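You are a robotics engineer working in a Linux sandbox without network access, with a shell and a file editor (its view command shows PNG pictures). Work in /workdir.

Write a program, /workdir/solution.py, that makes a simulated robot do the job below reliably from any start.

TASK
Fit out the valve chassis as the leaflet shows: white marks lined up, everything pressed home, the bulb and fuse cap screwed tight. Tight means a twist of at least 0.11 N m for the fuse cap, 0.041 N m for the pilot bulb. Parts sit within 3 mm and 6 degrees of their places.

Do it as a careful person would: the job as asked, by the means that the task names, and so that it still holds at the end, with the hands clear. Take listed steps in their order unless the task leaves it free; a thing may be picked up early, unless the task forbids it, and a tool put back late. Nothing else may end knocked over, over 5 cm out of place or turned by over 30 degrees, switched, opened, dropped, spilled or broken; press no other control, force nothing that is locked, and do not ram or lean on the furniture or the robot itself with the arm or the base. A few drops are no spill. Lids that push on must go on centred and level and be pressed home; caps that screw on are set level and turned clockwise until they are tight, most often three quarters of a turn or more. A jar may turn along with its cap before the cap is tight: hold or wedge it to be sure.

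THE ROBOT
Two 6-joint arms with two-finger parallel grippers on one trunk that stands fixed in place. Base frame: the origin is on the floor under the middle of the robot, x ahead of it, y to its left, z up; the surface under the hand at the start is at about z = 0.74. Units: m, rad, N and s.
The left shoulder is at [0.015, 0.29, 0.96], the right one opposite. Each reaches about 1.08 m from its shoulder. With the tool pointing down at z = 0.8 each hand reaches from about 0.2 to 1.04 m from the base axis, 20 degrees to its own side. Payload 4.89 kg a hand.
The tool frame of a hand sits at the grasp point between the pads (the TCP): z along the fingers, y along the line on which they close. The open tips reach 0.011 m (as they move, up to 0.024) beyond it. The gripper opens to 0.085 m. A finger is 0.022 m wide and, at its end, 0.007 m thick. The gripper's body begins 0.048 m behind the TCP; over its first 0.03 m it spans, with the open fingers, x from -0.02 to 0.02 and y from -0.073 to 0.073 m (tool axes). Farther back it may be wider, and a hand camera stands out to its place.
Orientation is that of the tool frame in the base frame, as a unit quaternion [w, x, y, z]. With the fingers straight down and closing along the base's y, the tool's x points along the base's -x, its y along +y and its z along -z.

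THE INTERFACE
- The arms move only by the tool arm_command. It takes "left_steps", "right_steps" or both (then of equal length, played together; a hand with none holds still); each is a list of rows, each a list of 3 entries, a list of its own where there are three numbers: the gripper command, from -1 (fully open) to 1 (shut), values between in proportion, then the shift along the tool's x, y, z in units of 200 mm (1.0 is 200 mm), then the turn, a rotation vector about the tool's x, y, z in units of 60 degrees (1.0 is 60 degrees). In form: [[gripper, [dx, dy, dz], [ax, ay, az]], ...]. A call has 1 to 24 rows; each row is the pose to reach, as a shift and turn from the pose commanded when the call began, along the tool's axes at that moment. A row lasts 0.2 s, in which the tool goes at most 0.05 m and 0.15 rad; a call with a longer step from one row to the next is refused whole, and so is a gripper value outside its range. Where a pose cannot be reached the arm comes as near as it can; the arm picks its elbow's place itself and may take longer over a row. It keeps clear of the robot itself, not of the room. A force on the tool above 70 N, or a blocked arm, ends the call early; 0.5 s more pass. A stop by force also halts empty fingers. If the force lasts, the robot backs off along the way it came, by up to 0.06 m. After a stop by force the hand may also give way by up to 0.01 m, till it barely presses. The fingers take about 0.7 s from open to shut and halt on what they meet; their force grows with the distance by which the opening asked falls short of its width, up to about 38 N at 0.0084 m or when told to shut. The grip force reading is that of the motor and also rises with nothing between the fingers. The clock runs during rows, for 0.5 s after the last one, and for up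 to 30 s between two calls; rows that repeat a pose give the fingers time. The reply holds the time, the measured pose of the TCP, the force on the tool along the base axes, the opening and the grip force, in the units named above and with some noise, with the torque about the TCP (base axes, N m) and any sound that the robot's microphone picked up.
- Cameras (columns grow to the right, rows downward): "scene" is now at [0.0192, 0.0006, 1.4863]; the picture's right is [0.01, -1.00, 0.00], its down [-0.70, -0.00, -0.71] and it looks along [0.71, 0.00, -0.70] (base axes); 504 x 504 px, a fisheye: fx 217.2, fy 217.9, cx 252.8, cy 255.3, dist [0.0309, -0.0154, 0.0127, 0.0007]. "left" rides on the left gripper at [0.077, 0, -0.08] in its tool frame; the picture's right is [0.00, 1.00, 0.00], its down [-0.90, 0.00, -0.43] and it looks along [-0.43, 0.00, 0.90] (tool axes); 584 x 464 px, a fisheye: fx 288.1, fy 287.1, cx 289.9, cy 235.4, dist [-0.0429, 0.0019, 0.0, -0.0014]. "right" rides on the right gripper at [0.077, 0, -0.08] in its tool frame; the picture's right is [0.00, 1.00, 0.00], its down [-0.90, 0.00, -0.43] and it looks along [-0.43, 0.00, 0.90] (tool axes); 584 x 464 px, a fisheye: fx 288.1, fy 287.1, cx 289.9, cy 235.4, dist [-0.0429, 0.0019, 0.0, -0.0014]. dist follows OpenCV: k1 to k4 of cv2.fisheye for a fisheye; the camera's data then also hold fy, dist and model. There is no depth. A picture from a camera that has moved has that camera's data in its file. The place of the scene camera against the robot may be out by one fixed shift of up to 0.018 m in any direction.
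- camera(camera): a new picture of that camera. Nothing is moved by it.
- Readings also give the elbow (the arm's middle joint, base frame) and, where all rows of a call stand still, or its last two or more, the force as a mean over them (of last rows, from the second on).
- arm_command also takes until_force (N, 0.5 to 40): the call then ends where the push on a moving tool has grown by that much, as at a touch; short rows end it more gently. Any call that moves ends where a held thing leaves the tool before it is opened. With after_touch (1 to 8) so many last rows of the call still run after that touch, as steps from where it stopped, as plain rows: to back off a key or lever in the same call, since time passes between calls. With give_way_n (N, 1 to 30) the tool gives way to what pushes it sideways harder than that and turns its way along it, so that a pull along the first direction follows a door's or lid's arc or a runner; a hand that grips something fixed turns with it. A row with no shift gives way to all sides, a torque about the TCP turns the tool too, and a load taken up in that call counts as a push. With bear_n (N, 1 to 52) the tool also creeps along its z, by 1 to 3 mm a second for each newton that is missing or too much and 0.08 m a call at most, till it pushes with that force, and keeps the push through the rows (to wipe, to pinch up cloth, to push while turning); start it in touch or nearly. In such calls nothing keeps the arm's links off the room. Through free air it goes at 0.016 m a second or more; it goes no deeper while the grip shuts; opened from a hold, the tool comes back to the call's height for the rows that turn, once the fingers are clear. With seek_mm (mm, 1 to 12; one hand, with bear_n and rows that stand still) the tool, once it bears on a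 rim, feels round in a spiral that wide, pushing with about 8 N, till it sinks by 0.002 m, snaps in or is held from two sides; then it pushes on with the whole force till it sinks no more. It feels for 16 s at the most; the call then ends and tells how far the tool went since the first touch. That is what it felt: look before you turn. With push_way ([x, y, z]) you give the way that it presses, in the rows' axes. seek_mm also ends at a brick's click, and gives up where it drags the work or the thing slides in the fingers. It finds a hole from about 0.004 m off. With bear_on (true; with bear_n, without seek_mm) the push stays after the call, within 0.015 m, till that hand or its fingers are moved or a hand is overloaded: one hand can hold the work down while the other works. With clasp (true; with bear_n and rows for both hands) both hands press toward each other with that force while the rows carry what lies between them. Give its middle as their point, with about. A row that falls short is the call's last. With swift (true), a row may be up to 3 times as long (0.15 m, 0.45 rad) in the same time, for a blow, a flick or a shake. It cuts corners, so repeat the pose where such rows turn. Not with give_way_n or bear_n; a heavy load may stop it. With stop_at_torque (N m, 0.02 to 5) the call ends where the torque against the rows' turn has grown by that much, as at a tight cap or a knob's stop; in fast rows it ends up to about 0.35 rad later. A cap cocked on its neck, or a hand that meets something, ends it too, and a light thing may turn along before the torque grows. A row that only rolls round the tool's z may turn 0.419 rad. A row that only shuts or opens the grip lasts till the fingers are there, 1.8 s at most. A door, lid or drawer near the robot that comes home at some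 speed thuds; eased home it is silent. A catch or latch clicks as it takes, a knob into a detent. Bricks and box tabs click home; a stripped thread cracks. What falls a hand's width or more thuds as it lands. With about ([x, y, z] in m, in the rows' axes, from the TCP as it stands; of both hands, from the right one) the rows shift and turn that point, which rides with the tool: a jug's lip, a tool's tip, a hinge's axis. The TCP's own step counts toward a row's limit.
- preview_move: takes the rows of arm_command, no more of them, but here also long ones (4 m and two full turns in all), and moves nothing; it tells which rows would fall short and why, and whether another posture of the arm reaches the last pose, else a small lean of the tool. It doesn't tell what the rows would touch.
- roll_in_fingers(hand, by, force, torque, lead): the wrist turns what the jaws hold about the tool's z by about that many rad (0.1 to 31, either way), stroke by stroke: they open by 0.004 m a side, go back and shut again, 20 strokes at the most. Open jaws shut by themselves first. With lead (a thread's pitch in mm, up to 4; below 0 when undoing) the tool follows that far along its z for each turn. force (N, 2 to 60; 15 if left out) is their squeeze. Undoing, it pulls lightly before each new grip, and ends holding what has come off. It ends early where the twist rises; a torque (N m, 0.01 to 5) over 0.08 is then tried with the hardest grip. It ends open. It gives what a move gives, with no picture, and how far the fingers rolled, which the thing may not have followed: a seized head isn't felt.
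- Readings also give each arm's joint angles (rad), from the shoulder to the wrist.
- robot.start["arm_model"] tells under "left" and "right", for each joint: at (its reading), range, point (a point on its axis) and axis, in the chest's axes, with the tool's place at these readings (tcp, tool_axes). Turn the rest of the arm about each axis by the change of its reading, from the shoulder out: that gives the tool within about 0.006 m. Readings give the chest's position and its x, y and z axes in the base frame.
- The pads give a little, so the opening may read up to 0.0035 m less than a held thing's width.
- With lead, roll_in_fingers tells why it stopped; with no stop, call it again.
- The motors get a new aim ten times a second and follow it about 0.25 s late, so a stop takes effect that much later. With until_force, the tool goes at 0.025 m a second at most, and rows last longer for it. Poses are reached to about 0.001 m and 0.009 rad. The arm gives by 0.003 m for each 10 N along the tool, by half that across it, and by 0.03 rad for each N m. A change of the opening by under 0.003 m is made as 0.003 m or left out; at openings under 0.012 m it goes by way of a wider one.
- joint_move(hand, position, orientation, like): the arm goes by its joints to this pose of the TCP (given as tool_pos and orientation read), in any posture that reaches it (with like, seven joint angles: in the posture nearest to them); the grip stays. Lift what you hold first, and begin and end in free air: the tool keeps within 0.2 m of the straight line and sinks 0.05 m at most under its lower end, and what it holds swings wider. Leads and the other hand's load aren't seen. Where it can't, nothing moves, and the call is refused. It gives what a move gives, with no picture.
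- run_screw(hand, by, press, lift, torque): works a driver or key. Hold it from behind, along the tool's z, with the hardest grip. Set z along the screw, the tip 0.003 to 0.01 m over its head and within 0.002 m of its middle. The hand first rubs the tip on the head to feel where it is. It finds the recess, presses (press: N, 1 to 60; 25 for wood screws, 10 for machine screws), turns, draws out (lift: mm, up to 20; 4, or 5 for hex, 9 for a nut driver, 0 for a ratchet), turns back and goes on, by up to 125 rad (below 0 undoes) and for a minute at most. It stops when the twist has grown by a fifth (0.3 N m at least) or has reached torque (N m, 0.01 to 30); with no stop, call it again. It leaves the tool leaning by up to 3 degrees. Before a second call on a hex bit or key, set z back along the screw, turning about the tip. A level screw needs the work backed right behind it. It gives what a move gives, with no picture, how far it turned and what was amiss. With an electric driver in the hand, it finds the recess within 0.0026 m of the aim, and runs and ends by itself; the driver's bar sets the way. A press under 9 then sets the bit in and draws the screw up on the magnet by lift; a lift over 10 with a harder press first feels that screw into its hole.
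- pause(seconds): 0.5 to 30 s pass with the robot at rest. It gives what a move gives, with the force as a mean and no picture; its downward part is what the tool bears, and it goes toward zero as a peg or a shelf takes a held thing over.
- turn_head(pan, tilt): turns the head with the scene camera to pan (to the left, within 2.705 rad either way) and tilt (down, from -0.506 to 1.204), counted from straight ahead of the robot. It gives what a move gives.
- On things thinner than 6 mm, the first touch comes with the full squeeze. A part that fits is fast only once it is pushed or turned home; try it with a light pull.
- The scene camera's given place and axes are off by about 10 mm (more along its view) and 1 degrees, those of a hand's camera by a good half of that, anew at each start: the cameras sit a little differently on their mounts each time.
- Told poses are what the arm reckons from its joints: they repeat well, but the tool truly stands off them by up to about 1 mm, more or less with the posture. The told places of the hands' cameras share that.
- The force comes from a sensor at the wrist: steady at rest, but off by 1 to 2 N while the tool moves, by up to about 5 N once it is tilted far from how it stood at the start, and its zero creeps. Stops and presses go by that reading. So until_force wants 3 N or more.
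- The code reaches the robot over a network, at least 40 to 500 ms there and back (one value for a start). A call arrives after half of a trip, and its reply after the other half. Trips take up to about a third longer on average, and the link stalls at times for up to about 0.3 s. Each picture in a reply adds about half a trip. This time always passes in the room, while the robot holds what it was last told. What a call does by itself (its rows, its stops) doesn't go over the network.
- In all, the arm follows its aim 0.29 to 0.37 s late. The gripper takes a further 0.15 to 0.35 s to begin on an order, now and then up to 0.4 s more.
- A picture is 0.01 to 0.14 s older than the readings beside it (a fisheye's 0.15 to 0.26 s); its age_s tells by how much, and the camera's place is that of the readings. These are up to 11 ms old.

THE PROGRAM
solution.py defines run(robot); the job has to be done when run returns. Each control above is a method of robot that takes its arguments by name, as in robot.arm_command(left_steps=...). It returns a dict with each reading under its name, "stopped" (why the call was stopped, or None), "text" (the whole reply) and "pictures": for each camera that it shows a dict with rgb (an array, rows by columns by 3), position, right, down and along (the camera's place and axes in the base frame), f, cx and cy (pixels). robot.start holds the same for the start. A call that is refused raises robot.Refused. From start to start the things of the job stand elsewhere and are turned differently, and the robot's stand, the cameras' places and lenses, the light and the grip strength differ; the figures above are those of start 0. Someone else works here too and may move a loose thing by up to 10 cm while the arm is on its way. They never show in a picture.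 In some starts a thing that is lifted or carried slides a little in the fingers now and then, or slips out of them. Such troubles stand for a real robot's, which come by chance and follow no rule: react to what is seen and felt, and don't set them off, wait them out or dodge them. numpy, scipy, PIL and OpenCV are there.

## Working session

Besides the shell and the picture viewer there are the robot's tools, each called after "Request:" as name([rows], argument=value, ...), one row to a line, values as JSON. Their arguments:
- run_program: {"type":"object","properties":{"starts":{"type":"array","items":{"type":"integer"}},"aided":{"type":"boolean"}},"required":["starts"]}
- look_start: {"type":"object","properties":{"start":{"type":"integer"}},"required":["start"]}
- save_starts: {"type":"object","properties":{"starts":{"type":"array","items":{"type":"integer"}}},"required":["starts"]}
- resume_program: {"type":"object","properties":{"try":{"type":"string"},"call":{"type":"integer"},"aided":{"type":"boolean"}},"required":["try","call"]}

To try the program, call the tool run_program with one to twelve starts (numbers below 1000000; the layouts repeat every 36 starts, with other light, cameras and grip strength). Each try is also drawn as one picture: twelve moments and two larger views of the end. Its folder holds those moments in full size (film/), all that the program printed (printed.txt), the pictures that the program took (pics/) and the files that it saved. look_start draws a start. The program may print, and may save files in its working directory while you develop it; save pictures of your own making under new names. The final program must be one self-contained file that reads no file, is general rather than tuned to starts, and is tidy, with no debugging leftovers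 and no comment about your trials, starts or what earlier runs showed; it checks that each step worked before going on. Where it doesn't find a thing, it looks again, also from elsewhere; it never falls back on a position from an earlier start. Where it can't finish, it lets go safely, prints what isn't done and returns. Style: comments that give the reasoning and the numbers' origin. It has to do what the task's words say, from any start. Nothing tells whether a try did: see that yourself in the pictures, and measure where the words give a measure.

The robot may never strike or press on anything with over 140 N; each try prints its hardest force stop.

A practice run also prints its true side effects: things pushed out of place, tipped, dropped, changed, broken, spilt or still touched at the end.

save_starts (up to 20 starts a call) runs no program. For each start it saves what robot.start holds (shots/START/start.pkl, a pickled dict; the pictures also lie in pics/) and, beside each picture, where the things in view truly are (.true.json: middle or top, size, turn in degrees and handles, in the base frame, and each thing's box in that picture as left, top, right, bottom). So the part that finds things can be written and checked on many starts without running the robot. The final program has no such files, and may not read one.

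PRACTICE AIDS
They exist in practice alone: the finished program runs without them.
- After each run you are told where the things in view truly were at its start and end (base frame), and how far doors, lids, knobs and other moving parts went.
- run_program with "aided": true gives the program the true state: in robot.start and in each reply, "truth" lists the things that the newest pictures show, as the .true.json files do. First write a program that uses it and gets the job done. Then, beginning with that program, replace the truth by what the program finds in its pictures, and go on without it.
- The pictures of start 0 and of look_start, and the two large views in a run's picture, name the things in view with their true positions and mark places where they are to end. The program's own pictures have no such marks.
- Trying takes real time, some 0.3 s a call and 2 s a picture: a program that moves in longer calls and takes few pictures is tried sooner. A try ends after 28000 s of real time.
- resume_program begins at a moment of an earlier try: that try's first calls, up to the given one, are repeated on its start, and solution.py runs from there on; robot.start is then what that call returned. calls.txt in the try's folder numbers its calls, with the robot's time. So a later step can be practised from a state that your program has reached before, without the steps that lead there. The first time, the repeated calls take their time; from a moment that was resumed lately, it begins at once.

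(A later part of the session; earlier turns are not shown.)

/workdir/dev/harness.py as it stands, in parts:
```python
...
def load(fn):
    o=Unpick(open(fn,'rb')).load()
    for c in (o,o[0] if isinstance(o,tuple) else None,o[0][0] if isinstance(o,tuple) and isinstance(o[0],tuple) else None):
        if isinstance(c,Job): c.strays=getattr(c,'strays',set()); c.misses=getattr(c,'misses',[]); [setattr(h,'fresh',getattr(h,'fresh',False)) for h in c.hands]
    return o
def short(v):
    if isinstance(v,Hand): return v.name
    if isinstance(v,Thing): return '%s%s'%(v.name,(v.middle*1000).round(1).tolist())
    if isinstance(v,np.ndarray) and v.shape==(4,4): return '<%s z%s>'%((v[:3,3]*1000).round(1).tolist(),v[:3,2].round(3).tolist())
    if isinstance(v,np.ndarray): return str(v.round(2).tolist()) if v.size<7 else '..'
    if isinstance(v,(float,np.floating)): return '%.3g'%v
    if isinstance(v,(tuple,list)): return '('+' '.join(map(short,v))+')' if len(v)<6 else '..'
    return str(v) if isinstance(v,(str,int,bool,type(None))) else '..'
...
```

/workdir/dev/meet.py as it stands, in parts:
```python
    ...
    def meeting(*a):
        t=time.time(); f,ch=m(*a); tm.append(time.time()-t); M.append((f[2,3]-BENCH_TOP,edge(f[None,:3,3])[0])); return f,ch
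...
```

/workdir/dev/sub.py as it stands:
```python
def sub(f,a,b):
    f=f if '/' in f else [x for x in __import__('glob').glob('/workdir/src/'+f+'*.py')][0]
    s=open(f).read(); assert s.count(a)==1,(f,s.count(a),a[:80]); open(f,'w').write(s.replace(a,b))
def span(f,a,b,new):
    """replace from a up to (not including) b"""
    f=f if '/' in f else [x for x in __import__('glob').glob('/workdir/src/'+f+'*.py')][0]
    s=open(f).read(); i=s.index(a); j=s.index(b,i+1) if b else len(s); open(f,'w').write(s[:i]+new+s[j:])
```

```bash
cd /workdir; cat src/90_fitting.py src/95_job.py
```

```text
# ---------------------------------------------------------------- putting parts in

# A seat takes a part from 0.7 mm off its middle, so spots 1.1 mm apart leave no gap between them.
SPOTS = 1.1 * MM * np.vstack([np.zeros(3), level(ROLLS[::4]), np.sqrt(3) * level(ROLLS[2::4])])
GIVE = 0.15 * MM  # by which the arm gives for each newton across the tool
HARDEST_FIT = 45  # N
TOUCH_GIVE = 0.4  # mm by which a touch of 4 N reads too low, as the arm gives
PITCH = 1.5  # mm, of both threads; they take two turns
TURNING_LIFT = 0.035  # the open jaws come down on a screwed part from this much higher


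class Fitter(Handler):
    """Takes a part from a measured grasp to its home."""

    @staticmethod
    def foot(hand):
        """The height of the held part's foot over the bench in mm, going by the hand."""
        return ((hand.tool @ hand.grip)[2, 3] - BENCH_TOP) / MM

    def bring_over(self, hand, seat):
        """Hold the part 4 mm over its seat's rim. Gives the tool's pose with the part home."""
        name, kind = hand.part.name, KINDS[hand.part.name]
        tool = seat @ inv(hand.grip)
        self.travel({hand: pose(Z * self.entry_of(name)) @ tool})
        hand.part.T, hand.way_out = hand.tool @ hand.grip, hand.aim
        # The arm's reckoning is off by up to 1 mm, by its posture. A view from this very posture shares that
        # error, but has one of its own that is as large: so the aim is halfway between the two.
        T, support = fitted_upright([self.look(hand)], self.chassis, self.things + [hand.part],
                                    (0.001, 0.001, 0.0005, 0.003), 2)
        if support < 0.35:
            self.check_chassis()
            raise Trouble("the chassis didn't look as expected")
        tool = between(self.chassis.T, T, [0.5])[0] @ inv(self.chassis.T) @ tool
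        over = pose(Z * (kind.rim - kind.home + 4) * MM) @ tool
        if not self.glide(hand, over, step=0.01, hold=2, until_force=GUARD):
            # Its open end would pass over the part below, so an end that lands on that part is the closed one.
            if kind.over and abs(self.foot(hand) - kind.over) < 4:
                hand.grip = turned_over(name, hand.grip)
                raise Trouble(f"the {name} is upside down")
            raise Trouble(f"the {name} met something on its way down")
        self.glide(hand, over, hold=2)
        return tool

    def enter(self, hand, tool):
        """Feel for the way in: set the part down lightly on the aim, then on spots round it."""
        name, kind = hand.part.name, KINDS[hand.part.name]

        def set_down(shift):
            self.glide(hand, pose(shift + Z * (kind.rim - kind.home + 3) * MM) @ tool, hold=1)
            # The pins' springs take 10 N to let a plug sink past where a wrong key would stop it.
            self.glide(hand, pose(shift - Z * 4 * MM) @ tool, step=MM, until_force=10 if kind.pins else 4)
            # On a chamfer a firmer push, giving way sideways, brings the part to the middle.
            height = self.foot(hand)
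            if not kind.torque and kind.inside < height < kind.rim + (0.5 if kind.funnel else -2):
                self.push(hand, (height - kind.inside + 2) * MM, 18 if kind.pins else 12)
            return self.foot(hand)

        # A thread takes a part in by only 4.5 mm, which a slide in the jaws could mimic. So its rim is felt first.
        height = set_down(2.5 * MM * tool[:3, 1]) if kind.torque else kind.rim
        for shift in SPOTS:
            # The valves have facets. One that was taken by two edges may roll onto a flat, by up to 15 degrees.
            if kind.pins and abs(hand.opening - hand.measured) > 0.15 * MM:
                raise Trouble(f"the {name} has moved in the jaws")
            if not -2 - kind.funnel < height - kind.rim < 2:
                raise Trouble(f"the {name} stopped {height - kind.rim:+.1f} mm from its seat's rim")
            height = set_down(shift)
            if height < kind.inside or self.snapped:
                return
        hand.part.marked = False
        raise Trouble(f"the {name} didn't find its way in")

    def push(self, hand, way, force):
        """Push down by steps until something snaps, or the force or the way is used up; then ease off."""
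        before, floor = hand.force, hand.tool[2, 3] - way
        for _ in range(40):
            felt = hand.force - before
            if self.snapped or felt[2] > force or hand.tool[2, 3] < floor:
                break
            # The bent arm also pushes sideways as it is loaded; giving way to that keeps the part upright.
            self.glide(hand, pose(felt * [1, 1, 0] * GIVE * 2 / 3 - Z * 1.5 * MM) @ hand.aim, hold=1)
        self.glide(hand, hand.tool, hold=1)

    def leave_seat(self, hand, part):
        """Take the open jaws off the part, upward or backward, whichever way is the clearer."""
        tips = hand.tool[2, 3] + hand.tool[2, 2] * tip_reach(hand.opening)
        rise = part.T[2, 3] + length_of(part.name) - tips + 0.02
        ways = [pose(Z * rise) @ hand.aim, backed(hand.aim, rise / -hand.aim[2, 2])]
        hand.way_out = max(ways, key=lambda T: hand.at(between(hand.aim, T, np.linspace(0.2, 1, 5)), fine=True)
                           .gaps(self.things).min())
        self.withdraw(hand)

    def first_stroke(self, hand, seat):
        """The seat at a roll from which the held part can be turned clockwise, and how far: up to a quarter turn."""
        costs = self.fitting_costs(hand, hand.part.name, seat, spin(Z, ROLLS) @ inv(hand.grip))
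        for steps in range(6, 0, -1):
            totals = np.sum([np.roll(costs, k) for k in range(steps + 1)], 0)
            if np.isfinite(totals.min()):
                return seat @ spin(Z, ROLLS[totals.argmin()]), ROLLS[steps]
        raise Trouble(f"the {hand.name} hand has no room to turn the {hand.part.name}")

    def put_in(self, hand, seat):
        """Put the held part into its seat, as far as the grasp takes it, and leave it there."""
        part, kind = hand.part, KINDS[hand.part.name]
        seat, stroke = self.first_stroke(hand, seat) if kind.torque else (seat, 0)
        self.snapped = False
        self.enter(hand, self.bring_over(hand, seat))
        if kind.torque:
            # A first turn about the part's own axis lets the thread take it while it is still held level.
            angles = np.arange(0.1, stroke, 0.1)
            screw = pose(-np.outer(0.5 + PITCH * angles / (2 * np.pi), Z) * MM) @ spin(Z, -angles)
            self.play({hand: hand.aim @ hand.grip @ screw @ inv(hand.grip)}, hold=2, stop_at_torque=0.15)
        else:
            # The pads slip at some 25 to 35 N. The way is limited, for a part that slid far into the jaws would jam.
            self.push(hand, (self.foot(hand) - kind.home + 1.5) * MM, 32 if kind.snaps else 4)
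        self.let_go(hand)
        part.T = seat
        self.things.append(part)
        self.fitted.append(part)
        self.wanted[part.name] -= 1
        self.leave_seat(hand, part)

    def around(self, seat):
        """All things but those in this seat."""
        return [t for t in self.things if t not in self.fitted or norm(t.T[:2, 3] - seat[:2, 3]) > 0.01]

    def turning_room(self, hand, part):
        """How far a deep grasp of a screwed part can roll among its neighbours, from which pose, and at what lean.

        At the end of its reach the tool leans a little, which the pads' give takes up."""
        table = grasps_of(part.name)
        pivot = part.T @ pose(Z * (length_of(part.name) - KINDS[part.name].depths[0] * MM / 2))
        hinge = pivot[:3, :3].T @ unit(np.cross(pivot[:3, 3] - shoulder(hand.name), Z))
        angles = np.arange(-2.5, 2.51, 0.1)
        for lean in np.arange(0, 10, 1.5) * DEG:
            tools = pivot @ spin(hinge, lean) @ inv(pivot) @ part.T @ spin(Z, ROLLS) @ table.tools[0]
            if room_in_joints(inverse(hand.name, pose(Z * TURNING_LIFT) @ tools)).max() > 0.02:
                q = inverse(hand.name, tools[0])
                tools = forward(hand.name, np.append(q[:5], 0))[0] @ spin(Z, angles)
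                gaps = Arm(hand.name, tools, table.width[0] + 2 * SEAT_PLAY + MM).gaps(self.around(part.T)).min(0)
                runs = ndimage.label(gaps > 2 * MM)[0]
                longest = np.flatnonzero((runs > 0) & (runs == np.bincount(runs, runs > 0).argmax()))[1:-1]
                if len(longest) > 4:
                    return min(np.ptp(angles[longest]), 2.6), tools[longest[0]], lean
        return None

    def straddle(self, part):
        """Bring open jaws down round a screwed part. Gives the hand, its stroke, and the pose where that begins."""
        rooms = {hand: self.turning_room(hand, part) for hand in self.hands}
        # Other things being equal, the hand that has just set it on: its reckoning of that place is proven.
        hand = min(filter(rooms.get, rooms), default=None,
                   key=lambda hand: rooms[hand][2] / DEG + norm(hand.tool[:3, 3] - part.middle))
        if hand is None:
            raise Trouble(f"no hand has room to turn the {part.name}")
        stroke, start, _ = rooms[hand]
        hand.asked = grasps_of(part.name).width[0] + 2 * SEAT_PLAY + MM
        self.travel({hand: pose(Z * TURNING_LIFT) @ start})
        hand.way_out = hand.aim
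        if not self.glide(hand, start, step=0.005, hold=2, until_force=GUARD):
            raise Trouble(f"the fingers met something on their way down to the {part.name}")
        return hand, stroke, start

    def screw_tight(self, part):
        """Stroke by stroke, each from the same pose, until nearly twice the tight twist has stopped two in a row."""
        hand, stroke, start = self.straddle(part)
        stops = 0
        for _ in range(int(6 * np.pi / stroke) + 4):
            self.glide(hand, start, hold=2)
            self.note(self.robot.roll_in_fingers(hand=hand.name, by=float(stroke), force=25, lead=PITCH,
                                                 torque=1.9 * KINDS[part.name].torque))
            hand.aim, hand.asked = hand.tool, hand.opening
            stops = stops + 1 if "torque asked for" in (self.reply["stopped"] or "") else 0
            if stops == 2:
                return self.leave_seat(hand, part)
            self.roll_to(hand, start)
        raise Trouble(f"the {part.name} doesn't get tight")

    def unscrew(self, part):
        """Turn a part that has gone on cocked back by more than its whole thread."""
        hand, stroke, start = self.straddle(part)
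        opening = hand.asked
        for _ in range(int(4.5 * np.pi / stroke) + 1):
            self.roll_to(hand, start @ spin(Z, stroke))
            self.set_jaws(hand, 0)
            self.roll_to(hand, start)
            self.set_jaws(hand, opening)
        self.leave_seat(hand, part)

    def is_home(self, excess):
        """A touch is good to 1.5 mm. A part that is gone leaves 4 mm less; one that is loose stands 3 mm too high.

        A snap says more than the touch does."""
        return -3 < excess < (4 if self.snapped else 2)

    def press_top(self, part):
        """Touch a seated part's top with the shut finger tips, and press it hard if it hasn't snapped home.

        Gives how far over its home it then stands, in mm."""
        top = place(part.T, Z[None] * length_of(part.name))[0]
        lean, heading = grid(np.array([0, 10, -10, 20, -20, 30, -30, 40, -40]) * DEG, ROLLS)
        # Leaning tips touch with their lower edge.
        edges = np.outer(np.sign(lean) * PAD_HALF_WIDTH, X) + Z * tip_reach(0.0)
        tools = pose(top, axes(-Z, level(heading))) @ spin(Y, -lean) @ pose(-edges)
        above = pose(Z * 0.022) @ tools
        others = self.around(part.T)
        costs = np.array([hand.strain(above) + (lean / (15 * DEG)) ** 2 + crowding(
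            Arm(hand.name, pose(-Z * 3 * MM) @ tools, 0.0).gaps(others, 0.006), MM) for hand in self.hands])
        if not np.isfinite(costs.min()):
            raise Trouble(f"no hand can get at the top of the {part.name}")
        side, best = np.unravel_index(costs.argmin(), costs.shape)
        hand = self.hands[side]
        self.set_jaws(hand, 0)
        self.travel({hand: above[best]})
        hand.way_out = hand.aim

        def excess():
            return (place(hand.tool, edges[best][None])[0, 2] - top[2]) / MM + TOUCH_GIVE

        touched = not self.glide(hand, pose(-Z * 6 * MM) @ tools[best], step=1.5 * MM, until_force=4)
        if touched and KINDS[part.name].snaps and not (self.snapped and self.is_home(excess())):
            self.snapped = False
            self.push(hand, (excess() + 3) * MM, HARDEST_FIT + 5)
        found = excess() if touched else -np.inf
        self.withdraw(hand)
        return found


# ---------------------------------------------------------------- the job

ATTEMPTS = 16  # for each part


class Job(Fitter):
    def recover(self):
        """After a trouble: hands back into free air, and a fresh look where things may have changed."""
        for hand in self.hands:
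            if hand.way_out is not None:
                self.withdraw(hand)
        while self.doubtful:
            self.look_over(self.doubtful.pop())

    def fetch(self, name, finals):
        """Pick up a part of this kind. First shift what leans on it or is in the way, or the part itself if need be."""
        part = self.choose(name, finals)
        awkward = [t for t in self.loose if t.name == name]
        obstacles = self.propped_by(part) if part else awkward + [n for t in awkward for n in self.neighbours(t, 0.04)]
        obstacle = next((t for t in obstacles if self.plan_pick(t)), None)
        if obstacle:
            self.lay_down(self.pick_up(obstacle))
            raise Trouble(f"a {obstacle.name} had to be shifted first")
        if part is None:
            for stuck in awkward:
                plan = self.plan_shove(stuck)
                if plan:
                    self.shove(stuck, *plan)
                    raise Trouble(f"a {name} had to be pushed into the open first")
            self.misses = []
            self.strays.add(name)
            self.search()
            raise Trouble(f"no {name} was known to lie where a hand can take it")
        return self.pick_up(part, finals)

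    def drive_home(self, part):
        """Screw or press a part that stands in its seat, and feel whether it is home. If not, it counts as loose."""
        if KINDS[part.name].torque:
            self.screw_tight(part)
        excess = self.press_top(part)
        if self.is_home(excess):
            return
        if excess > 0 and KINDS[part.name].torque:
            self.unscrew(part)
        self.fitted.remove(part)
        self.loose.append(part)
        self.wanted[part.name] += 1
        if excess < 0:
            self.forget(part)
            self.doubtful.append(part.middle)
            raise Trouble(f"the {part.name} isn't in its seat")
        part.T = pose(Z * excess * MM) @ part.T
        raise Trouble(f"the {part.name} stands {excess:.0f} mm too high")

    def fit(self, name, at):
        """One step of the leaflet. Each attempt goes on from the state in which the last one left things."""
        count, failures = len(self.fitted), 0
        for _ in range(ATTEMPTS):
            try:
                self.recover()
                if len(self.fitted) == count:
                    seat = self.seat_of(name, at)
                    finals = self.final_costs(name, seat)
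                    if not np.isfinite(list(finals.values())).any():
                        self.check_chassis()
                        raise Trouble(f"no hand can get at the seat of the {name}")
                    hand = next((hand for hand in self.hands if hand.part), None)
                    # What has failed four times in the hand is put down and taken afresh.
                    failures = failures + 1 if hand else 0
                    if hand and (failures >= 4 or hand.part.name != name):
                        self.lay_down(hand)
                        continue
                    hand, roll = self.make_ready(hand or self.fetch(name, finals), seat, finals)
                    self.put_in(hand, seat @ spin(Z, roll))
                return self.drive_home(self.fitted[-1])
            except Exception as trouble:  # a refused call or a fit without a solution is a trouble like any other
                print(f"{name}: {trouble}")
        raise Trouble(f"the {name} isn't home after {ATTEMPTS} attempts")

    def stand_clear(self):
        """Put down what is still held, and take both hands away."""
        for _ in range(4):
            try:
                self.doubtful = []
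                self.recover()
                for hand in self.hands:
                    if hand.part:
                        self.lay_down(hand)
                return self.travel({})
            except Exception as trouble:
                print(f"The hands aren't clear yet: {trouble}.")


def run(robot):
    job, steps = Job(robot), list(JOB)
    try:
        job.survey()
        while steps:
            job.fit(*steps[0])
            steps.pop(0)
    except Exception as trouble:  # whatever it is, the hands still have to let go
        print(f"Stopped: {trouble}. Not done: {', '.join(name for name, _ in steps)}.")
    job.stand_clear()
```

```bash
cd /workdir; diff tmp/src_035/80_handling.py src/80_handling.py
```

```text
163a164
>         hand.fresh = part.T[2, 2] > UPRIGHT and not self.ground.on_chassis(part.middle)
205c206
<         hand.part, hand.grip = part, grip
---
>         hand.part, hand.grip, hand.fresh = part, grip, False
320,339d320
<         other, count = self.other(hand), 9000
<         spots = self.chassis.T[:3, 3] + RANDOM.uniform([-0.22, -0.3, 0.11], [0.0, 0.3, 0.3], (count, 3))
<         frames = pose(spots, Rotation.random(count, RANDOM).as_matrix())
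<         # Should the part fall: not far, on the bench rather than on the chassis, and well inside the bench's edge.
<         costs = 3 * (spots[:, 2] - BENCH_TOP) + 0.3 * self.ground.on_chassis(spots)
<         costs += 15 * np.maximum(self.things[0].gap(spots * [1, 1, 0] + [-0.1, 0, BENCH_TOP], 1.0), 0)
< 
<         def effort(arm, tools):
<             too_low = np.maximum(BENCH_TOP + 0.2 - backed(tools, HAND)[..., 2, 3], 0)
<             # The wrist can't roll through its end stop on the way from one pose to the next.
<             jumps = np.any(np.abs(np.diff(inverse(arm.name, tools)[..., 5])) > 2.5, -1)
<             return np.where(jumps, np.inf, np.mean(arm.strain(tools) + 10 * too_low, -1))
< 
<         costs += effort(hand, frames[:, None] @ own)
<         best = ranked(costs)[:1000]
<         frames = frames[best]
<         costs = costs[best, None] + prices + effort(other, frames[:, None, None] @ others)
<         if gaze is not None:
<             costs += 1.5 * np.maximum(0.65 + frames[:, 2, :3] @ gaze.T, 0)
< 
342c323,328
<             a, b = hand.at(frames[frame] @ own), other.at(frames[frame] @ others[choice])
---
>             if frame not in holders:
>                 holders[frame] = hand.at(frames[frame] @ own)
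>                 blocked[frame] = holders[frame].gaps(self.things).min() < TRAVEL_GAP
>             if blocked[frame]:
>                 return np.array([False])
>             a, b = holders[frame], self.other(hand).at(frames[frame] @ others[choice])
344c330
<             return np.array([min(balls.min(), a.gaps(self.things).min(), b.gaps(self.things).min()) > TRAVEL_GAP])
---
>             return np.array([balls.min() > TRAVEL_GAP and b.gaps(self.things).min() > TRAVEL_GAP])
346,350c332,364
<         best = first_good(ranked(costs.ravel()), good, batch=1)
<         if best is None:
<             raise Trouble("no place for the hands to meet")
<         frame, choice = np.unravel_index(best, costs.shape)
<         return frames[frame], choice
---
>         for heights in ((0.05, 0.12), (0.09, 0.18), (0.12, 0.3)):
>             frames, costs = self.meeting_places(hand, own, *heights)
>             costs = costs[:, None] + prices + self.effort(self.other(hand), frames[:, None, None] @ others)
>             if gaze is not None:
>                 costs += 1.5 * np.maximum(0.65 + frames[:, 2, :3] @ gaze.T, 0)
>             holders, blocked = {}, {}
>             best = first_good(ranked(costs.ravel()), good, most=2000, batch=1)
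>             if best is not None:
>                 frame, choice = np.unravel_index(best, costs.shape)
>                 return frames[frame], choice
>         raise Trouble("no place for the hands to meet")
> 
>     def meeting_places(self, hand, own, lowest, highest):
>         """The best thousand of many random frames between these heights in which to hold a part, and their costs.
> 
>         A part that falls from over 10 cm may well roll off the bench. So it is held low, well inside the
>         bench's edge and not over the chassis, and it isn't carried far."""
>         spots = self.chassis.T[:3, 3] + RANDOM.uniform([-0.22, -0.35, lowest], [0.05, 0.35, highest], (20000, 3))
>         frames = pose(spots, Rotation.random(len(spots), RANDOM).as_matrix())
>         costs = 12 * (spots[:, 2] - BENCH_TOP) + 0.5 * self.ground.on_chassis(spots) + norm(spots - hand.aim[:3, 3])
>         for margin, price in ((0.1, 15), (0.2, 4)):
>             costs += price * np.maximum(self.things[0].gap(spots * [1, 1, 0] + [-margin, 0, BENCH_TOP], 1.0), 0)
>         costs += self.effort(hand, frames[:, None] @ own)
>         best = ranked(costs)[:1000]
>         return frames[best], costs[best]
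> 
>     def effort(self, hand, tools):
>         """The cost of each run of poses (last axis), with a rough test of the room under wrist, camera and fingers."""
>         points = place(tools, np.vstack([-HAND * Z, -0.09 * Z, hand.mount[:3, 3], 0.05 * Y, -0.05 * Y]))
>         too_low = np.maximum(self.ground.under(points) + [0.13, 0.07, 0.05, 0.025, 0.025] - points[..., 2], 0)
>         # The wrist can't roll through its end stop on the way from one pose to the next.
>         jumps = np.any(np.abs(np.diff(inverse(hand.name, tools)[..., 5])) > 2.5, -1)
>         return np.where(jumps, np.inf, np.mean(hand.strain(tools), -1) + 40 * too_low.max((-1, -2)))
472a487,492
>         fresh, hand.fresh = hand.fresh, False
>         if fresh and not KINDS[name].pins:
>             # What stood upright sits in the jaws as planned, to about 0.5 mm. Without a key it needs no measuring.
>             costs = self.fitting_costs(hand, name, seat, spin(Z, ROLLS) @ inv(hand.grip))
>             if costs.min() < HAND_OVER + finals[self.other(hand)].min():
>                 return hand, ROLLS[costs.argmin()]
```

```bash
cd /workdir; export OMP_NUM_THREADS=1 OPENBLAS_NUM_THREADS=1; python3 - <<'E'
import sys; sys.path.insert(0,'dev')
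from sub import *
sub('80',"for heights in ((0.05, 0.12), (0.09, 0.18), (0.12, 0.3)):","for heights in ((0.05, 0.12), (0.09, 0.18), (0.15, 0.25), (0.22, 0.35)):")
E
cat > tmp/t.py <<'E'
import sys,glob; sys.path.insert(0,'/workdir/dev')
from harness import *
c,a=load('tmp/meet_fail3.pkl'); hand,own,others,prices=a[:4]
for i in range(4):
    t=time.time()
    try:
        f,ch=c.meeting(*a); print(short(f),ch,time.time()-t)
    except Trouble as e: print(e,time.time()-t)
E
python3 tmp/t.py & python3 dev/meet.py 7; wait
```

```text
<[713.5, -87.4, 978.9] z[0.255, -0.965, 0.062]> 2 8.57128381729126
<[653.7, 132.7, 978.3] z[-0.178, -0.976, -0.124]> 8 8.429789781570435
<[568.8, -79.6, 963.3] z[0.393, -0.916, -0.086]> 1 8.80373501777649
<[726.2, -83.4, 986.7] z[0.307, -0.947, 0.09]> 2 11.07071304321289
7 meet 40 h [66. 82. 93.] edge [116. 199. 252.] | rows 1670 h [ 74.  99. 190.] edge [ 89. 136. 207.] cpu 104 meet 12 max 3.1 []
```

```bash
cd /workdir; export OMP_NUM_THREADS=1 OPENBLAS_NUM_THREADS=1; python3 dev/meet.py 3 & python3 dev/meet.py 14; wait; cp dev/stub.py solution.py; cat dev/stub.py
```

```text
14 meet 44 h [ 65.  78. 106.] edge [133. 189. 235.] | rows 1781 h [ 70.  96. 158.] edge [ 84. 124. 198.] cpu 129 meet 30 max 15.1 []
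3 meet 43 h [ 73.  82. 105.] edge [128. 199. 223.] | rows 1881 h [ 75. 100. 172.] edge [ 50. 106. 185.] cpu 129 meet 20 max 9.8 []
import sys; sys.path.insert(0,'/workdir/dev')
from harness import *
def run(robot): dev_run(robot)
```

Request:
run_program(starts=[39,43,45,47,50,54], aided=true)

```text
start 39: the program ran to its end; ended at 2378 s after 1168 calls; force stops 0; side effects: none; picture: runs/037_start39/film.png
truly, at the start (base frame, m): valve chassis middle [0.68, 0.024, 0.787], turned 180.0 degrees; long fuse middle [0.624, -0.218, 0.76], turned -89.0 degrees; rectifier valve middle [0.867, 0.276, 0.759], turned -89.0 degrees; smoothing capacitor middle [0.553, 0.196, 0.756], turned -29.0 degrees; output valve middle [0.576, 0.514, 0.755], turned -175.0 degrees; output valve middle [0.879, 0.482, 0.755], turned -131.0 degrees; small valve middle [0.67, 0.183, 0.754], turned 177.0 degrees; small valve middle [0.767, 0.526, 0.754], turned 135.0 degrees; small valve middle [0.801, 0.172, 0.754], turned 55.0 degrees; coil module middle [0.566, 0.402, 0.756], turned 67.0 degrees; coil module middle [0.93, 0.359, 0.756], turned 130.0 degrees; screening can middle [0.521, -0.315, 0.759], turned -27.0 degrees; screening can middle [0.916, -0.289, 0.759], turned -30.0 degrees; screening can middle [0.532, -0.245, 0.758], turned -62.0 degrees; pilot bulb middle [0.963, -0.212, 0.746], turned -9.0 degrees; fuse cap middle [0.637, -0.335, 0.766], turned 25.0 degrees
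truly, at the end (base frame, m): valve chassis middle [0.68, 0.025, 0.787], turned 180.0 degrees; rectifier valve middle [0.741, -0.041, 0.832], turned 180.0 degrees; smoothing capacitor middle [0.679, -0.041, 0.823], turned 180.0 degrees; output valve middle [0.617, -0.042, 0.828], turned 179.0 degrees; output valve middle [0.555, -0.04, 0.829], turned -179.0 degrees; coil module middle [0.742, 0.025, 0.819], turned -180.0 degrees; coil module middle [0.618, 0.025, 0.819], turned -180.0 degrees; screening can middle [0.68, 0.025, 0.821], turned -167.0 degrees; screening can middle [0.804, 0.025, 0.821], turned 17.0 degrees; screening can middle [0.556, 0.025, 0.821], turned -90.0 degrees; fuse cap middle [0.808, 0.091, 0.804], turned 15.0 degrees; bulb hood middle [0.748, 0.091, 0.802], turned 72.0 degrees; small knob middle [0.618, 0.091, 0.793], turned 55.0 degrees; small knob middle [0.68, 0.091, 0.793], turned 58.0 degrees; tuning knob middle [0.556, 0.091, 0.793], turned -136.0 degrees; valve holder middle [0.723, 0.34, 0.75], turned -90.0 degrees

start 43: the program ran to its end; ended at 2421 s after 1146 calls; force stops 0; side effects: none; picture: runs/037_start43/film.png
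truly, at the start (base frame, m): valve chassis middle [0.733, -0.12, 0.787], turned -90.0 degrees; long fuse middle [0.693, -0.343, 0.76], turned -96.0 degrees; rectifier valve middle [0.889, -0.027, 0.758], turned 149.0 degrees; smoothing capacitor middle [0.94, 0.259, 0.756], turned -97.0 degrees; output valve middle [0.859, 0.157, 0.755], turned -49.0 degrees; output valve middle [0.579, 0.197, 0.755], turned -128.0 degrees; small valve middle [0.711, 0.374, 0.754], turned 130.0 degrees; small valve middle [0.647, 0.322, 0.754], turned 86.0 degrees; small valve middle [0.574, -0.083, 0.754], turned 167.0 degrees; coil module middle [0.918, 0.332, 0.756], turned 25.0 degrees; coil module middle [0.582, 0.109, 0.756], turned -139.0 degrees; screening can middle [0.752, -0.466, 0.775], turned 29.0 degrees; screening can middle [0.881, -0.396, 0.758], turned 149.0 degrees; screening can middle [0.924, -0.492, 0.759], turned 180.0 degrees; pilot bulb middle [0.56, -0.34, 0.746], turned -93.0 degrees; fuse cap middle [0.586, -0.468, 0.75], turned 96.0 degrees
truly, at the end (base frame, m): valve chassis middle [0.733, -0.12, 0.787], turned -90.0 degrees; rectifier valve middle [0.799, -0.058, 0.833], turned -90.0 degrees; smoothing capacitor middle [0.799, -0.12, 0.823], turned -91.0 degrees; output valve middle [0.799, -0.244, 0.828], turned -92.0 degrees; output valve middle [0.799, -0.182, 0.828], turned -90.0 degrees; coil module middle [0.733, -0.182, 0.819], turned -89.0 degrees; coil module middle [0.733, -0.058, 0.819], turned -90.0 degrees; screening can middle [0.733, 0.004, 0.821], turned -60.0 degrees; screening can middle [0.733, -0.244, 0.821], turned 153.0 degrees; screening can middle [0.733, -0.12, 0.821], turned -84.0 degrees; pilot bulb middle [0.667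, -0.052, 0.801], turned -133.0 degrees; fuse cap middle [0.667, 0.008, 0.804], turned 65.0 degrees; bulb hood middle [0.667, -0.052, 0.802], turned 140.0 degrees; small knob middle [0.667, -0.12, 0.793], turned 133.0 degrees; small knob middle [0.667, -0.182, 0.793], turned -117.0 degrees; tuning knob middle [0.667, -0.244, 0.793], turned -93.0 degrees
rectifier: the rectifier can't be made out in the left hand
small valve: the small valve has moved in the jaws

start 45: the program ran to its end; ended at 2275 s after 1183 calls; force stops 0; side effects: none; picture: runs/037_start45/film.png
truly, at the start (base frame, m): valve chassis middle [0.783, -0.12, 0.787], turned -90.0 degrees; long fuse middle [0.707, -0.368, 0.76], turned -90.0 degrees; rectifier valve middle [0.625, 0.156, 0.758], turned 16.0 degrees; smoothing capacitor middle [0.706, 0.309, 0.756], turned -67.0 degrees; output valve middle [0.988, 0.179, 0.755], turned 170.0 degrees; output valve middle [0.886, 0.096, 0.755], turned -27.0 degrees; small valve middle [0.957, 0.312, 0.754], turned -36.0 degrees; small valve middle [0.811, 0.333, 0.754], turned 27.0 degrees; small valve middle [0.622, 0.051, 0.754], turned -154.0 degrees; coil module middle [0.617, 0.337, 0.756], turned 58.0 degrees; coil module middle [0.823, 0.073, 0.773], turned -5.0 degrees; screening can middle [0.82, -0.487, 0.775], turned -145.0 degrees; screening can middle [0.662, -0.568, 0.759], turned -89.0 degrees; screening can middle [0.646, -0.332, 0.759], turned -85.0 degrees; pilot bulb middle [0.909, -0.32, 0.746], turned 22.0 degrees; fuse cap middle [0.832, -0.563, 0.75], turned 161.0 degrees
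truly, at the end (base frame, m): valve chassis middle [0.783, -0.12, 0.787], turned -90.0 degrees; long fuse middle [0.716, 0.008, 0.796], turned -60.0 degrees; rectifier valve middle [0.848, -0.058, 0.832], turned -90.0 degrees; smoothing capacitor middle [0.849, -0.12, 0.823], turned -90.0 degrees; output valve middle [0.849, -0.182, 0.828], turned -91.0 degrees; output valve middle [0.849, -0.244, 0.828], turned -90.0 degrees; coil module middle [0.783, -0.058, 0.819], turned -90.0 degrees; coil module middle [0.783, -0.182, 0.819], turned -90.0 degrees; screening can middle [0.783, -0.244, 0.821], turned -162.0 degrees; screening can middle [0.782, 0.004, 0.821], turned -134.0 degrees; screening can middle [0.783, -0.12, 0.821], turned 81.0 degrees; pilot bulb middle [0.716, -0.052, 0.801], turned 168.0 degrees; fuse cap middle [0.716, 0.008, 0.804], turned 62.0 degrees; bulb hood middle [0.716, -0.052, 0.802], turned -146.0 degrees; small knob middle [0.717, -0.182, 0.793], turned -56.0 degrees; small knob middle [0.717, -0.12, 0.793], turned -105.0 degrees
capacitor: the capacitor has moved in the jaws
can: the can isn't where it was seen

start 47: the program ran to its end; ended at 2524 s after 1179 calls; force stops 0; side effects: none; picture: runs/037_start47/film.png
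truly, at the start (base frame, m): valve chassis middle [0.633, 0.03, 0.787], turned -90.0 degrees; long fuse middle [0.557, -0.218, 0.76], turned -90.0 degrees; rectifier valve middle [0.767, 0.378, 0.758], turned -159.0 degrees; smoothing capacitor middle [0.623, 0.278, 0.788], turned -150.0 degrees; output valve middle [0.46, 0.43, 0.755], turned 148.0 degrees; output valve middle [0.758, 0.25, 0.755], turned -52.0 degrees; small valve middle [0.701, 0.53, 0.754], turned 140.0 degrees; small valve middle [0.451, 0.293, 0.754], turned -149.0 degrees; small valve middle [0.457, 0.14, 0.754], turned 180.0 degrees; coil module middle [0.801, 0.155, 0.756], turned 63.0 degrees; coil module middle [0.594, 0.484, 0.756], turned -43.0 degrees; screening can middle [0.532, -0.429, 0.759], turned 149.0 degrees; screening can middle [0.494, -0.162, 0.759], turned -8.0 degrees; screening can middle [0.767, -0.367, 0.758], turned -57.0 degrees; pilot bulb middle [0.652, -0.173, 0.746], turned 26.0 degrees; fuse cap middle [0.607, -0.329, 0.766], turned 126.0 degrees
truly, at the end (base frame, m): valve chassis middle [0.633, 0.03, 0.787], turned -90.0 degrees; rectifier valve middle [0.699, 0.092, 0.833], turned -90.0 degrees; smoothing capacitor middle [0.699, 0.03, 0.824], turned -90.0 degrees; output valve middle [0.699, -0.094, 0.828], turned -90.0 degrees; output valve middle [0.699, -0.032, 0.828], turned -89.0 degrees; coil module middle [0.633, -0.032, 0.819], turned -89.0 degrees; coil module middle [0.633, 0.092, 0.819], turned -90.0 degrees; screening can middle [0.633, 0.03, 0.821], turned -102.0 degrees; screening can middle [0.633, -0.094, 0.821], turned -45.0 degrees; screening can middle [0.633, 0.154, 0.821], turned -135.0 degrees; fuse cap middle [0.567, 0.158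, 0.804], turned 42.0 degrees; bulb hood middle [0.567, 0.098, 0.802], turned -11.0 degrees; small knob middle [0.567, 0.03, 0.793], turned -156.0 degrees; small knob middle [0.567, -0.032, 0.793], turned -117.0 degrees; tuning knob middle [0.567, -0.094, 0.793], turned -172.0 degrees; valve holder middle [0.623, 0.34, 0.75], turned -90.0 degrees
capacitor: the capacitor has moved in the jaws
output valve: the output valve has moved in the jaws
small valve: the small valve stopped +2.5 mm from its seat's rim
small valve: the fuse cap isn't where it was seen
can: the can isn't where it was seen
bulb: a bulb had to be shifted first
small knob: the small knob left the right hand

start 50: the program ran to its end; ended at 2531 s after 1263 calls; force stops 0; side effects: none; picture: runs/037_start50/film.png
truly, at the start (base frame, m): valve chassis middle [0.761, -0.053, 0.787], turned -177.0 degrees; long fuse middle [0.711, -0.273, 0.76], turned -88.0 degrees; rectifier valve middle [0.71, 0.467, 0.758], turned 57.0 degrees; smoothing capacitor middle [0.608, 0.3, 0.756], turned -149.0 degrees; output valve middle [0.641, 0.152, 0.755], turned 178.0 degrees; output valve middle [0.638, 0.357, 0.755], turned -166.0 degrees; small valve middle [0.916, 0.469, 0.754], turned -70.0 degrees; small valve middle [0.748, 0.113, 0.754], turned 9.0 degrees; small valve middle [0.849, 0.127, 0.754], turned 154.0 degrees; coil module middle [0.988, 0.312, 0.756], turned -75.0 degrees; coil module middle [0.896, 0.223, 0.76], turned 22.0 degrees; screening can middle [0.654, -0.338, 0.759], turned 159.0 degrees; screening can middle [0.786, -0.475, 0.759], turned 15.0 degrees; screening can middle [0.913, -0.447, 0.759], turned -113.0 degrees; pilot bulb middle [0.883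, -0.298, 0.746], turned -7.0 degrees; fuse cap middle [0.834, -0.283, 0.766], turned 139.0 degrees
truly, at the end (base frame, m): valve chassis middle [0.762, -0.053, 0.787], turned -177.0 degrees; rectifier valve middle [0.828, -0.113, 0.834], turned -174.0 degrees; smoothing capacitor middle [0.766, -0.12, 0.824], turned -176.0 degrees; output valve middle [0.704, -0.123, 0.828], turned -177.0 degrees; output valve middle [0.642, -0.126, 0.828], turned -177.0 degrees; coil module middle [0.7, -0.057, 0.819], turned -177.0 degrees; coil module middle [0.824, -0.05, 0.819], turned -176.0 degrees; screening can middle [0.886, -0.046, 0.821], turned 11.0 degrees; screening can middle [0.638, -0.06, 0.821], turned -147.0 degrees; screening can middle [0.762, -0.053, 0.821], turned 151.0 degrees; small knob middle [0.697, 0.009, 0.793], turned -97.0 degrees; tuning knob middle [0.635, 0.005, 0.793], turned 130.0 degrees; fittings holder middle [0.779, -0.332, 0.748], turned -88.0 degrees; valve holder middle [0.772, 0.291, 0.75], turned -90.0 degrees
bulb: a bulb had to be shifted first

start 54: the program ran to its end; ended at 2349 s after 1254 calls; force stops 0; side effects: none; picture: runs/037_start54/film.png
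truly, at the start (base frame, m): valve chassis middle [0.833, 0.03, 0.787], turned -90.0 degrees; long fuse middle [0.757, -0.218, 0.76], turned -90.0 degrees; rectifier valve middle [1.028, 0.372, 0.758], turned 148.0 degrees; smoothing capacitor middle [0.685, 0.327, 0.756], turned 21.0 degrees; output valve middle [0.692, 0.267, 0.787], turned -163.0 degrees; output valve middle [0.658, 0.119, 0.755], turned -131.0 degrees; small valve middle [0.643, 0.223, 0.754], turned 170.0 degrees; small valve middle [0.971, 0.277, 0.754], turned 128.0 degrees; small valve middle [0.658, 0.421, 0.754], turned -171.0 degrees; coil module middle [0.725, 0.478, 0.756], turned -86.0 degrees; coil module middle [0.776, 0.492, 0.756], turned 114.0 degrees; screening can middle [0.815, -0.197, 0.775], turned 96.0 degrees; screening can middle [0.945, -0.311, 0.759], turned -84.0 degrees; screening can middle [0.661, -0.239, 0.759], turned -6.0 degrees; pilot bulb middle [0.977, -0.404, 0.746], turned -11.0 degrees; fuse cap middle [0.697, -0.287, 0.75], turned -33.0 degrees
truly, at the end (base frame, m): valve chassis middle [0.833, 0.03, 0.787], turned -90.0 degrees; long fuse middle [0.766, 0.158, 0.796], turned 30.0 degrees; rectifier valve middle [0.899, 0.092, 0.833], turned -90.0 degrees; smoothing capacitor middle [0.899, 0.03, 0.823], turned -89.0 degrees; output valve middle [0.899, -0.094, 0.828], turned -90.0 degrees; output valve middle [0.899, -0.032, 0.828], turned -90.0 degrees; coil module middle [0.833, -0.032, 0.819], turned -90.0 degrees; coil module middle [0.833, 0.092, 0.819], turned -90.0 degrees; screening can middle [0.833, 0.154, 0.821], turned 134.0 degrees; screening can middle [0.833, -0.094, 0.821], turned -179.0 degrees; screening can middle [0.833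, 0.03, 0.821], turned 3.0 degrees; fuse cap middle [0.767, 0.158, 0.804], turned 30.0 degrees; bulb hood middle [0.767, 0.098, 0.802], turned 14.0 degrees; small knob middle [0.767, -0.032, 0.793], turned 118.0 degrees; small knob middle [0.767, 0.03, 0.793], turned -158.0 degrees; tuning knob middle [0.767, -0.094, 0.793], turned -177.0 degrees
```

```bash
cd /workdir; ls runs/037_start50 | head; cat dev/vlog.py; python3 dev/vlog.py 037_start50 | head -120
```

```text
calls.txt
film
film.png
log.txt
pics
printed.txt
rec
solution.py
"""vlog.py RUNS: one line per part: hands, supports, feet of pecks, snap, excess"""
import sys,re
for run in sys.argv[1:]:
    o=[]
    for l in open('runs/%s/log.txt'%run):
        w=l.split()
        if l.startswith('## FIT'): o.append('\n%s N%s '%(' '.join(w[2:-6])[:9],w[-1]))
        elif l.startswith('# foot'): o.append(w[2]+' ')
        elif l.startswith('# grip_in'): o.append('g%s '%re.search(r'([\d.]+)\) cpu',l)[1][1:4])
        elif l.startswith('# mark_in') and 'None' in l: o.append('nomark ')
        elif l.startswith('# fitted_upright') and o: o.append('c%s '%re.search(r'([\d.]+)\) cpu',l)[1][1:4])
        elif l.startswith('# hand_over') and 'TROUBLE' not in l: o.append('>'+w[4][0].upper()+' ')
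        elif l.startswith('# pick_up') and 'TROUBLE' not in l: o.append(w[-3][0].upper()+' ')
        elif l.startswith('# press_top') and 'TROUBLE' not in l: o.append('x%.1f '%float(w[-3]))
        elif l.startswith('# hole'): o.append('h%.1f '%float(w[-3]))
        elif 'fingers rolled' in l: o.append('rT'['torque asked' in l])
        elif 'heard' in l: o.append('['+re.search(r"heard: ([^']*)",l)[1][:14]+'] ')
        elif l.startswith("!! ") and ": " in l: o.append("!"+l.split(": ",1)[1][:26].strip()+'! ')
    print(run,''.join(o))
037_start50 
rectifier N50 L g.56 >R g.73 c.83 46.7 46.7 46.7 [snap] x0.0 
capacitor N110 L g.61 >R g.68 c.88 53.2 53.2 48.6 48.6 48.6 [snap] x0.8 
output va N177 L g.63 >R g.78 c.74 46.7 46.7 46.7 [snap] x0.0 
output va N234 L g.6 >R g.73 c.83 46.1 46.1 46.1 [snap] x0.2 
small val N293 L g.65 >R g.75 c.83 47.2 47.2 47.2 [snap] x0.1 
small val N353 L g.61 nomark >R g.73 c.84 45.8 45.8 45.8 [snap] x0.1 
small val N412 L g.67 nomark >R g.65 c.81 46.2 46.2 46.2 [snap] x0.0 
coil N468 L g.51 >R g.66 c.86 46.9 46.9 46.9 [snap] x0.1 
coil N530 L g.49 nomark >R g.61 c.87 48.1 48.1 48.1 [snap] x0.2 
can N594 L g.69 h-0.2 >R g.92 c.82 40.8 40.8 40.8 [snap] x-0.1 
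can N669 R g.67 h-0.5 >L g.87 c.82 54.7 54.7 40.9 40.9 40.9 [snap] x-0.5 
can N746 R g.63 h1.9 >L g.81 c.77 55.6 55.6 55.5 55.5 55.1 55.1 55.4 55.4 55.4 55.4 55.4 55.4 41.5 41.5 41.5 [snap] x-0.5 
bulb N821 R !a bulb had to be shifted f! R g.63 c.66 55.6 55.6 50.2 50.2 rrrrrrTTx-0.4 
fuse N906 R c.74 40.3 40.3 40.3 x0.0 
hood N931 R g.66 h0.0 >L g.65 c.66 45.9 45.9 45.9 [snap] x-0.4 
fuse cap N992 R c.68 61.5 61.5 56.9 56.9 rrrrrrrTTx-0.7 
small kno N1047 R c.87 45.1 45.1 45.1 [snap] x0.2 
small kno N1079 R g.68 h1.4 >L g.56 >R g.71 c.80 53.8 46.2 46.2 [snap] x0.1 
tuning kn N1159 R c.57 55.3 54.1 55.4 55.2 55.3 53.8 54.9 54.5 54.7 54.7 53.8 48.7 48.7 [snap] x0.1 
```

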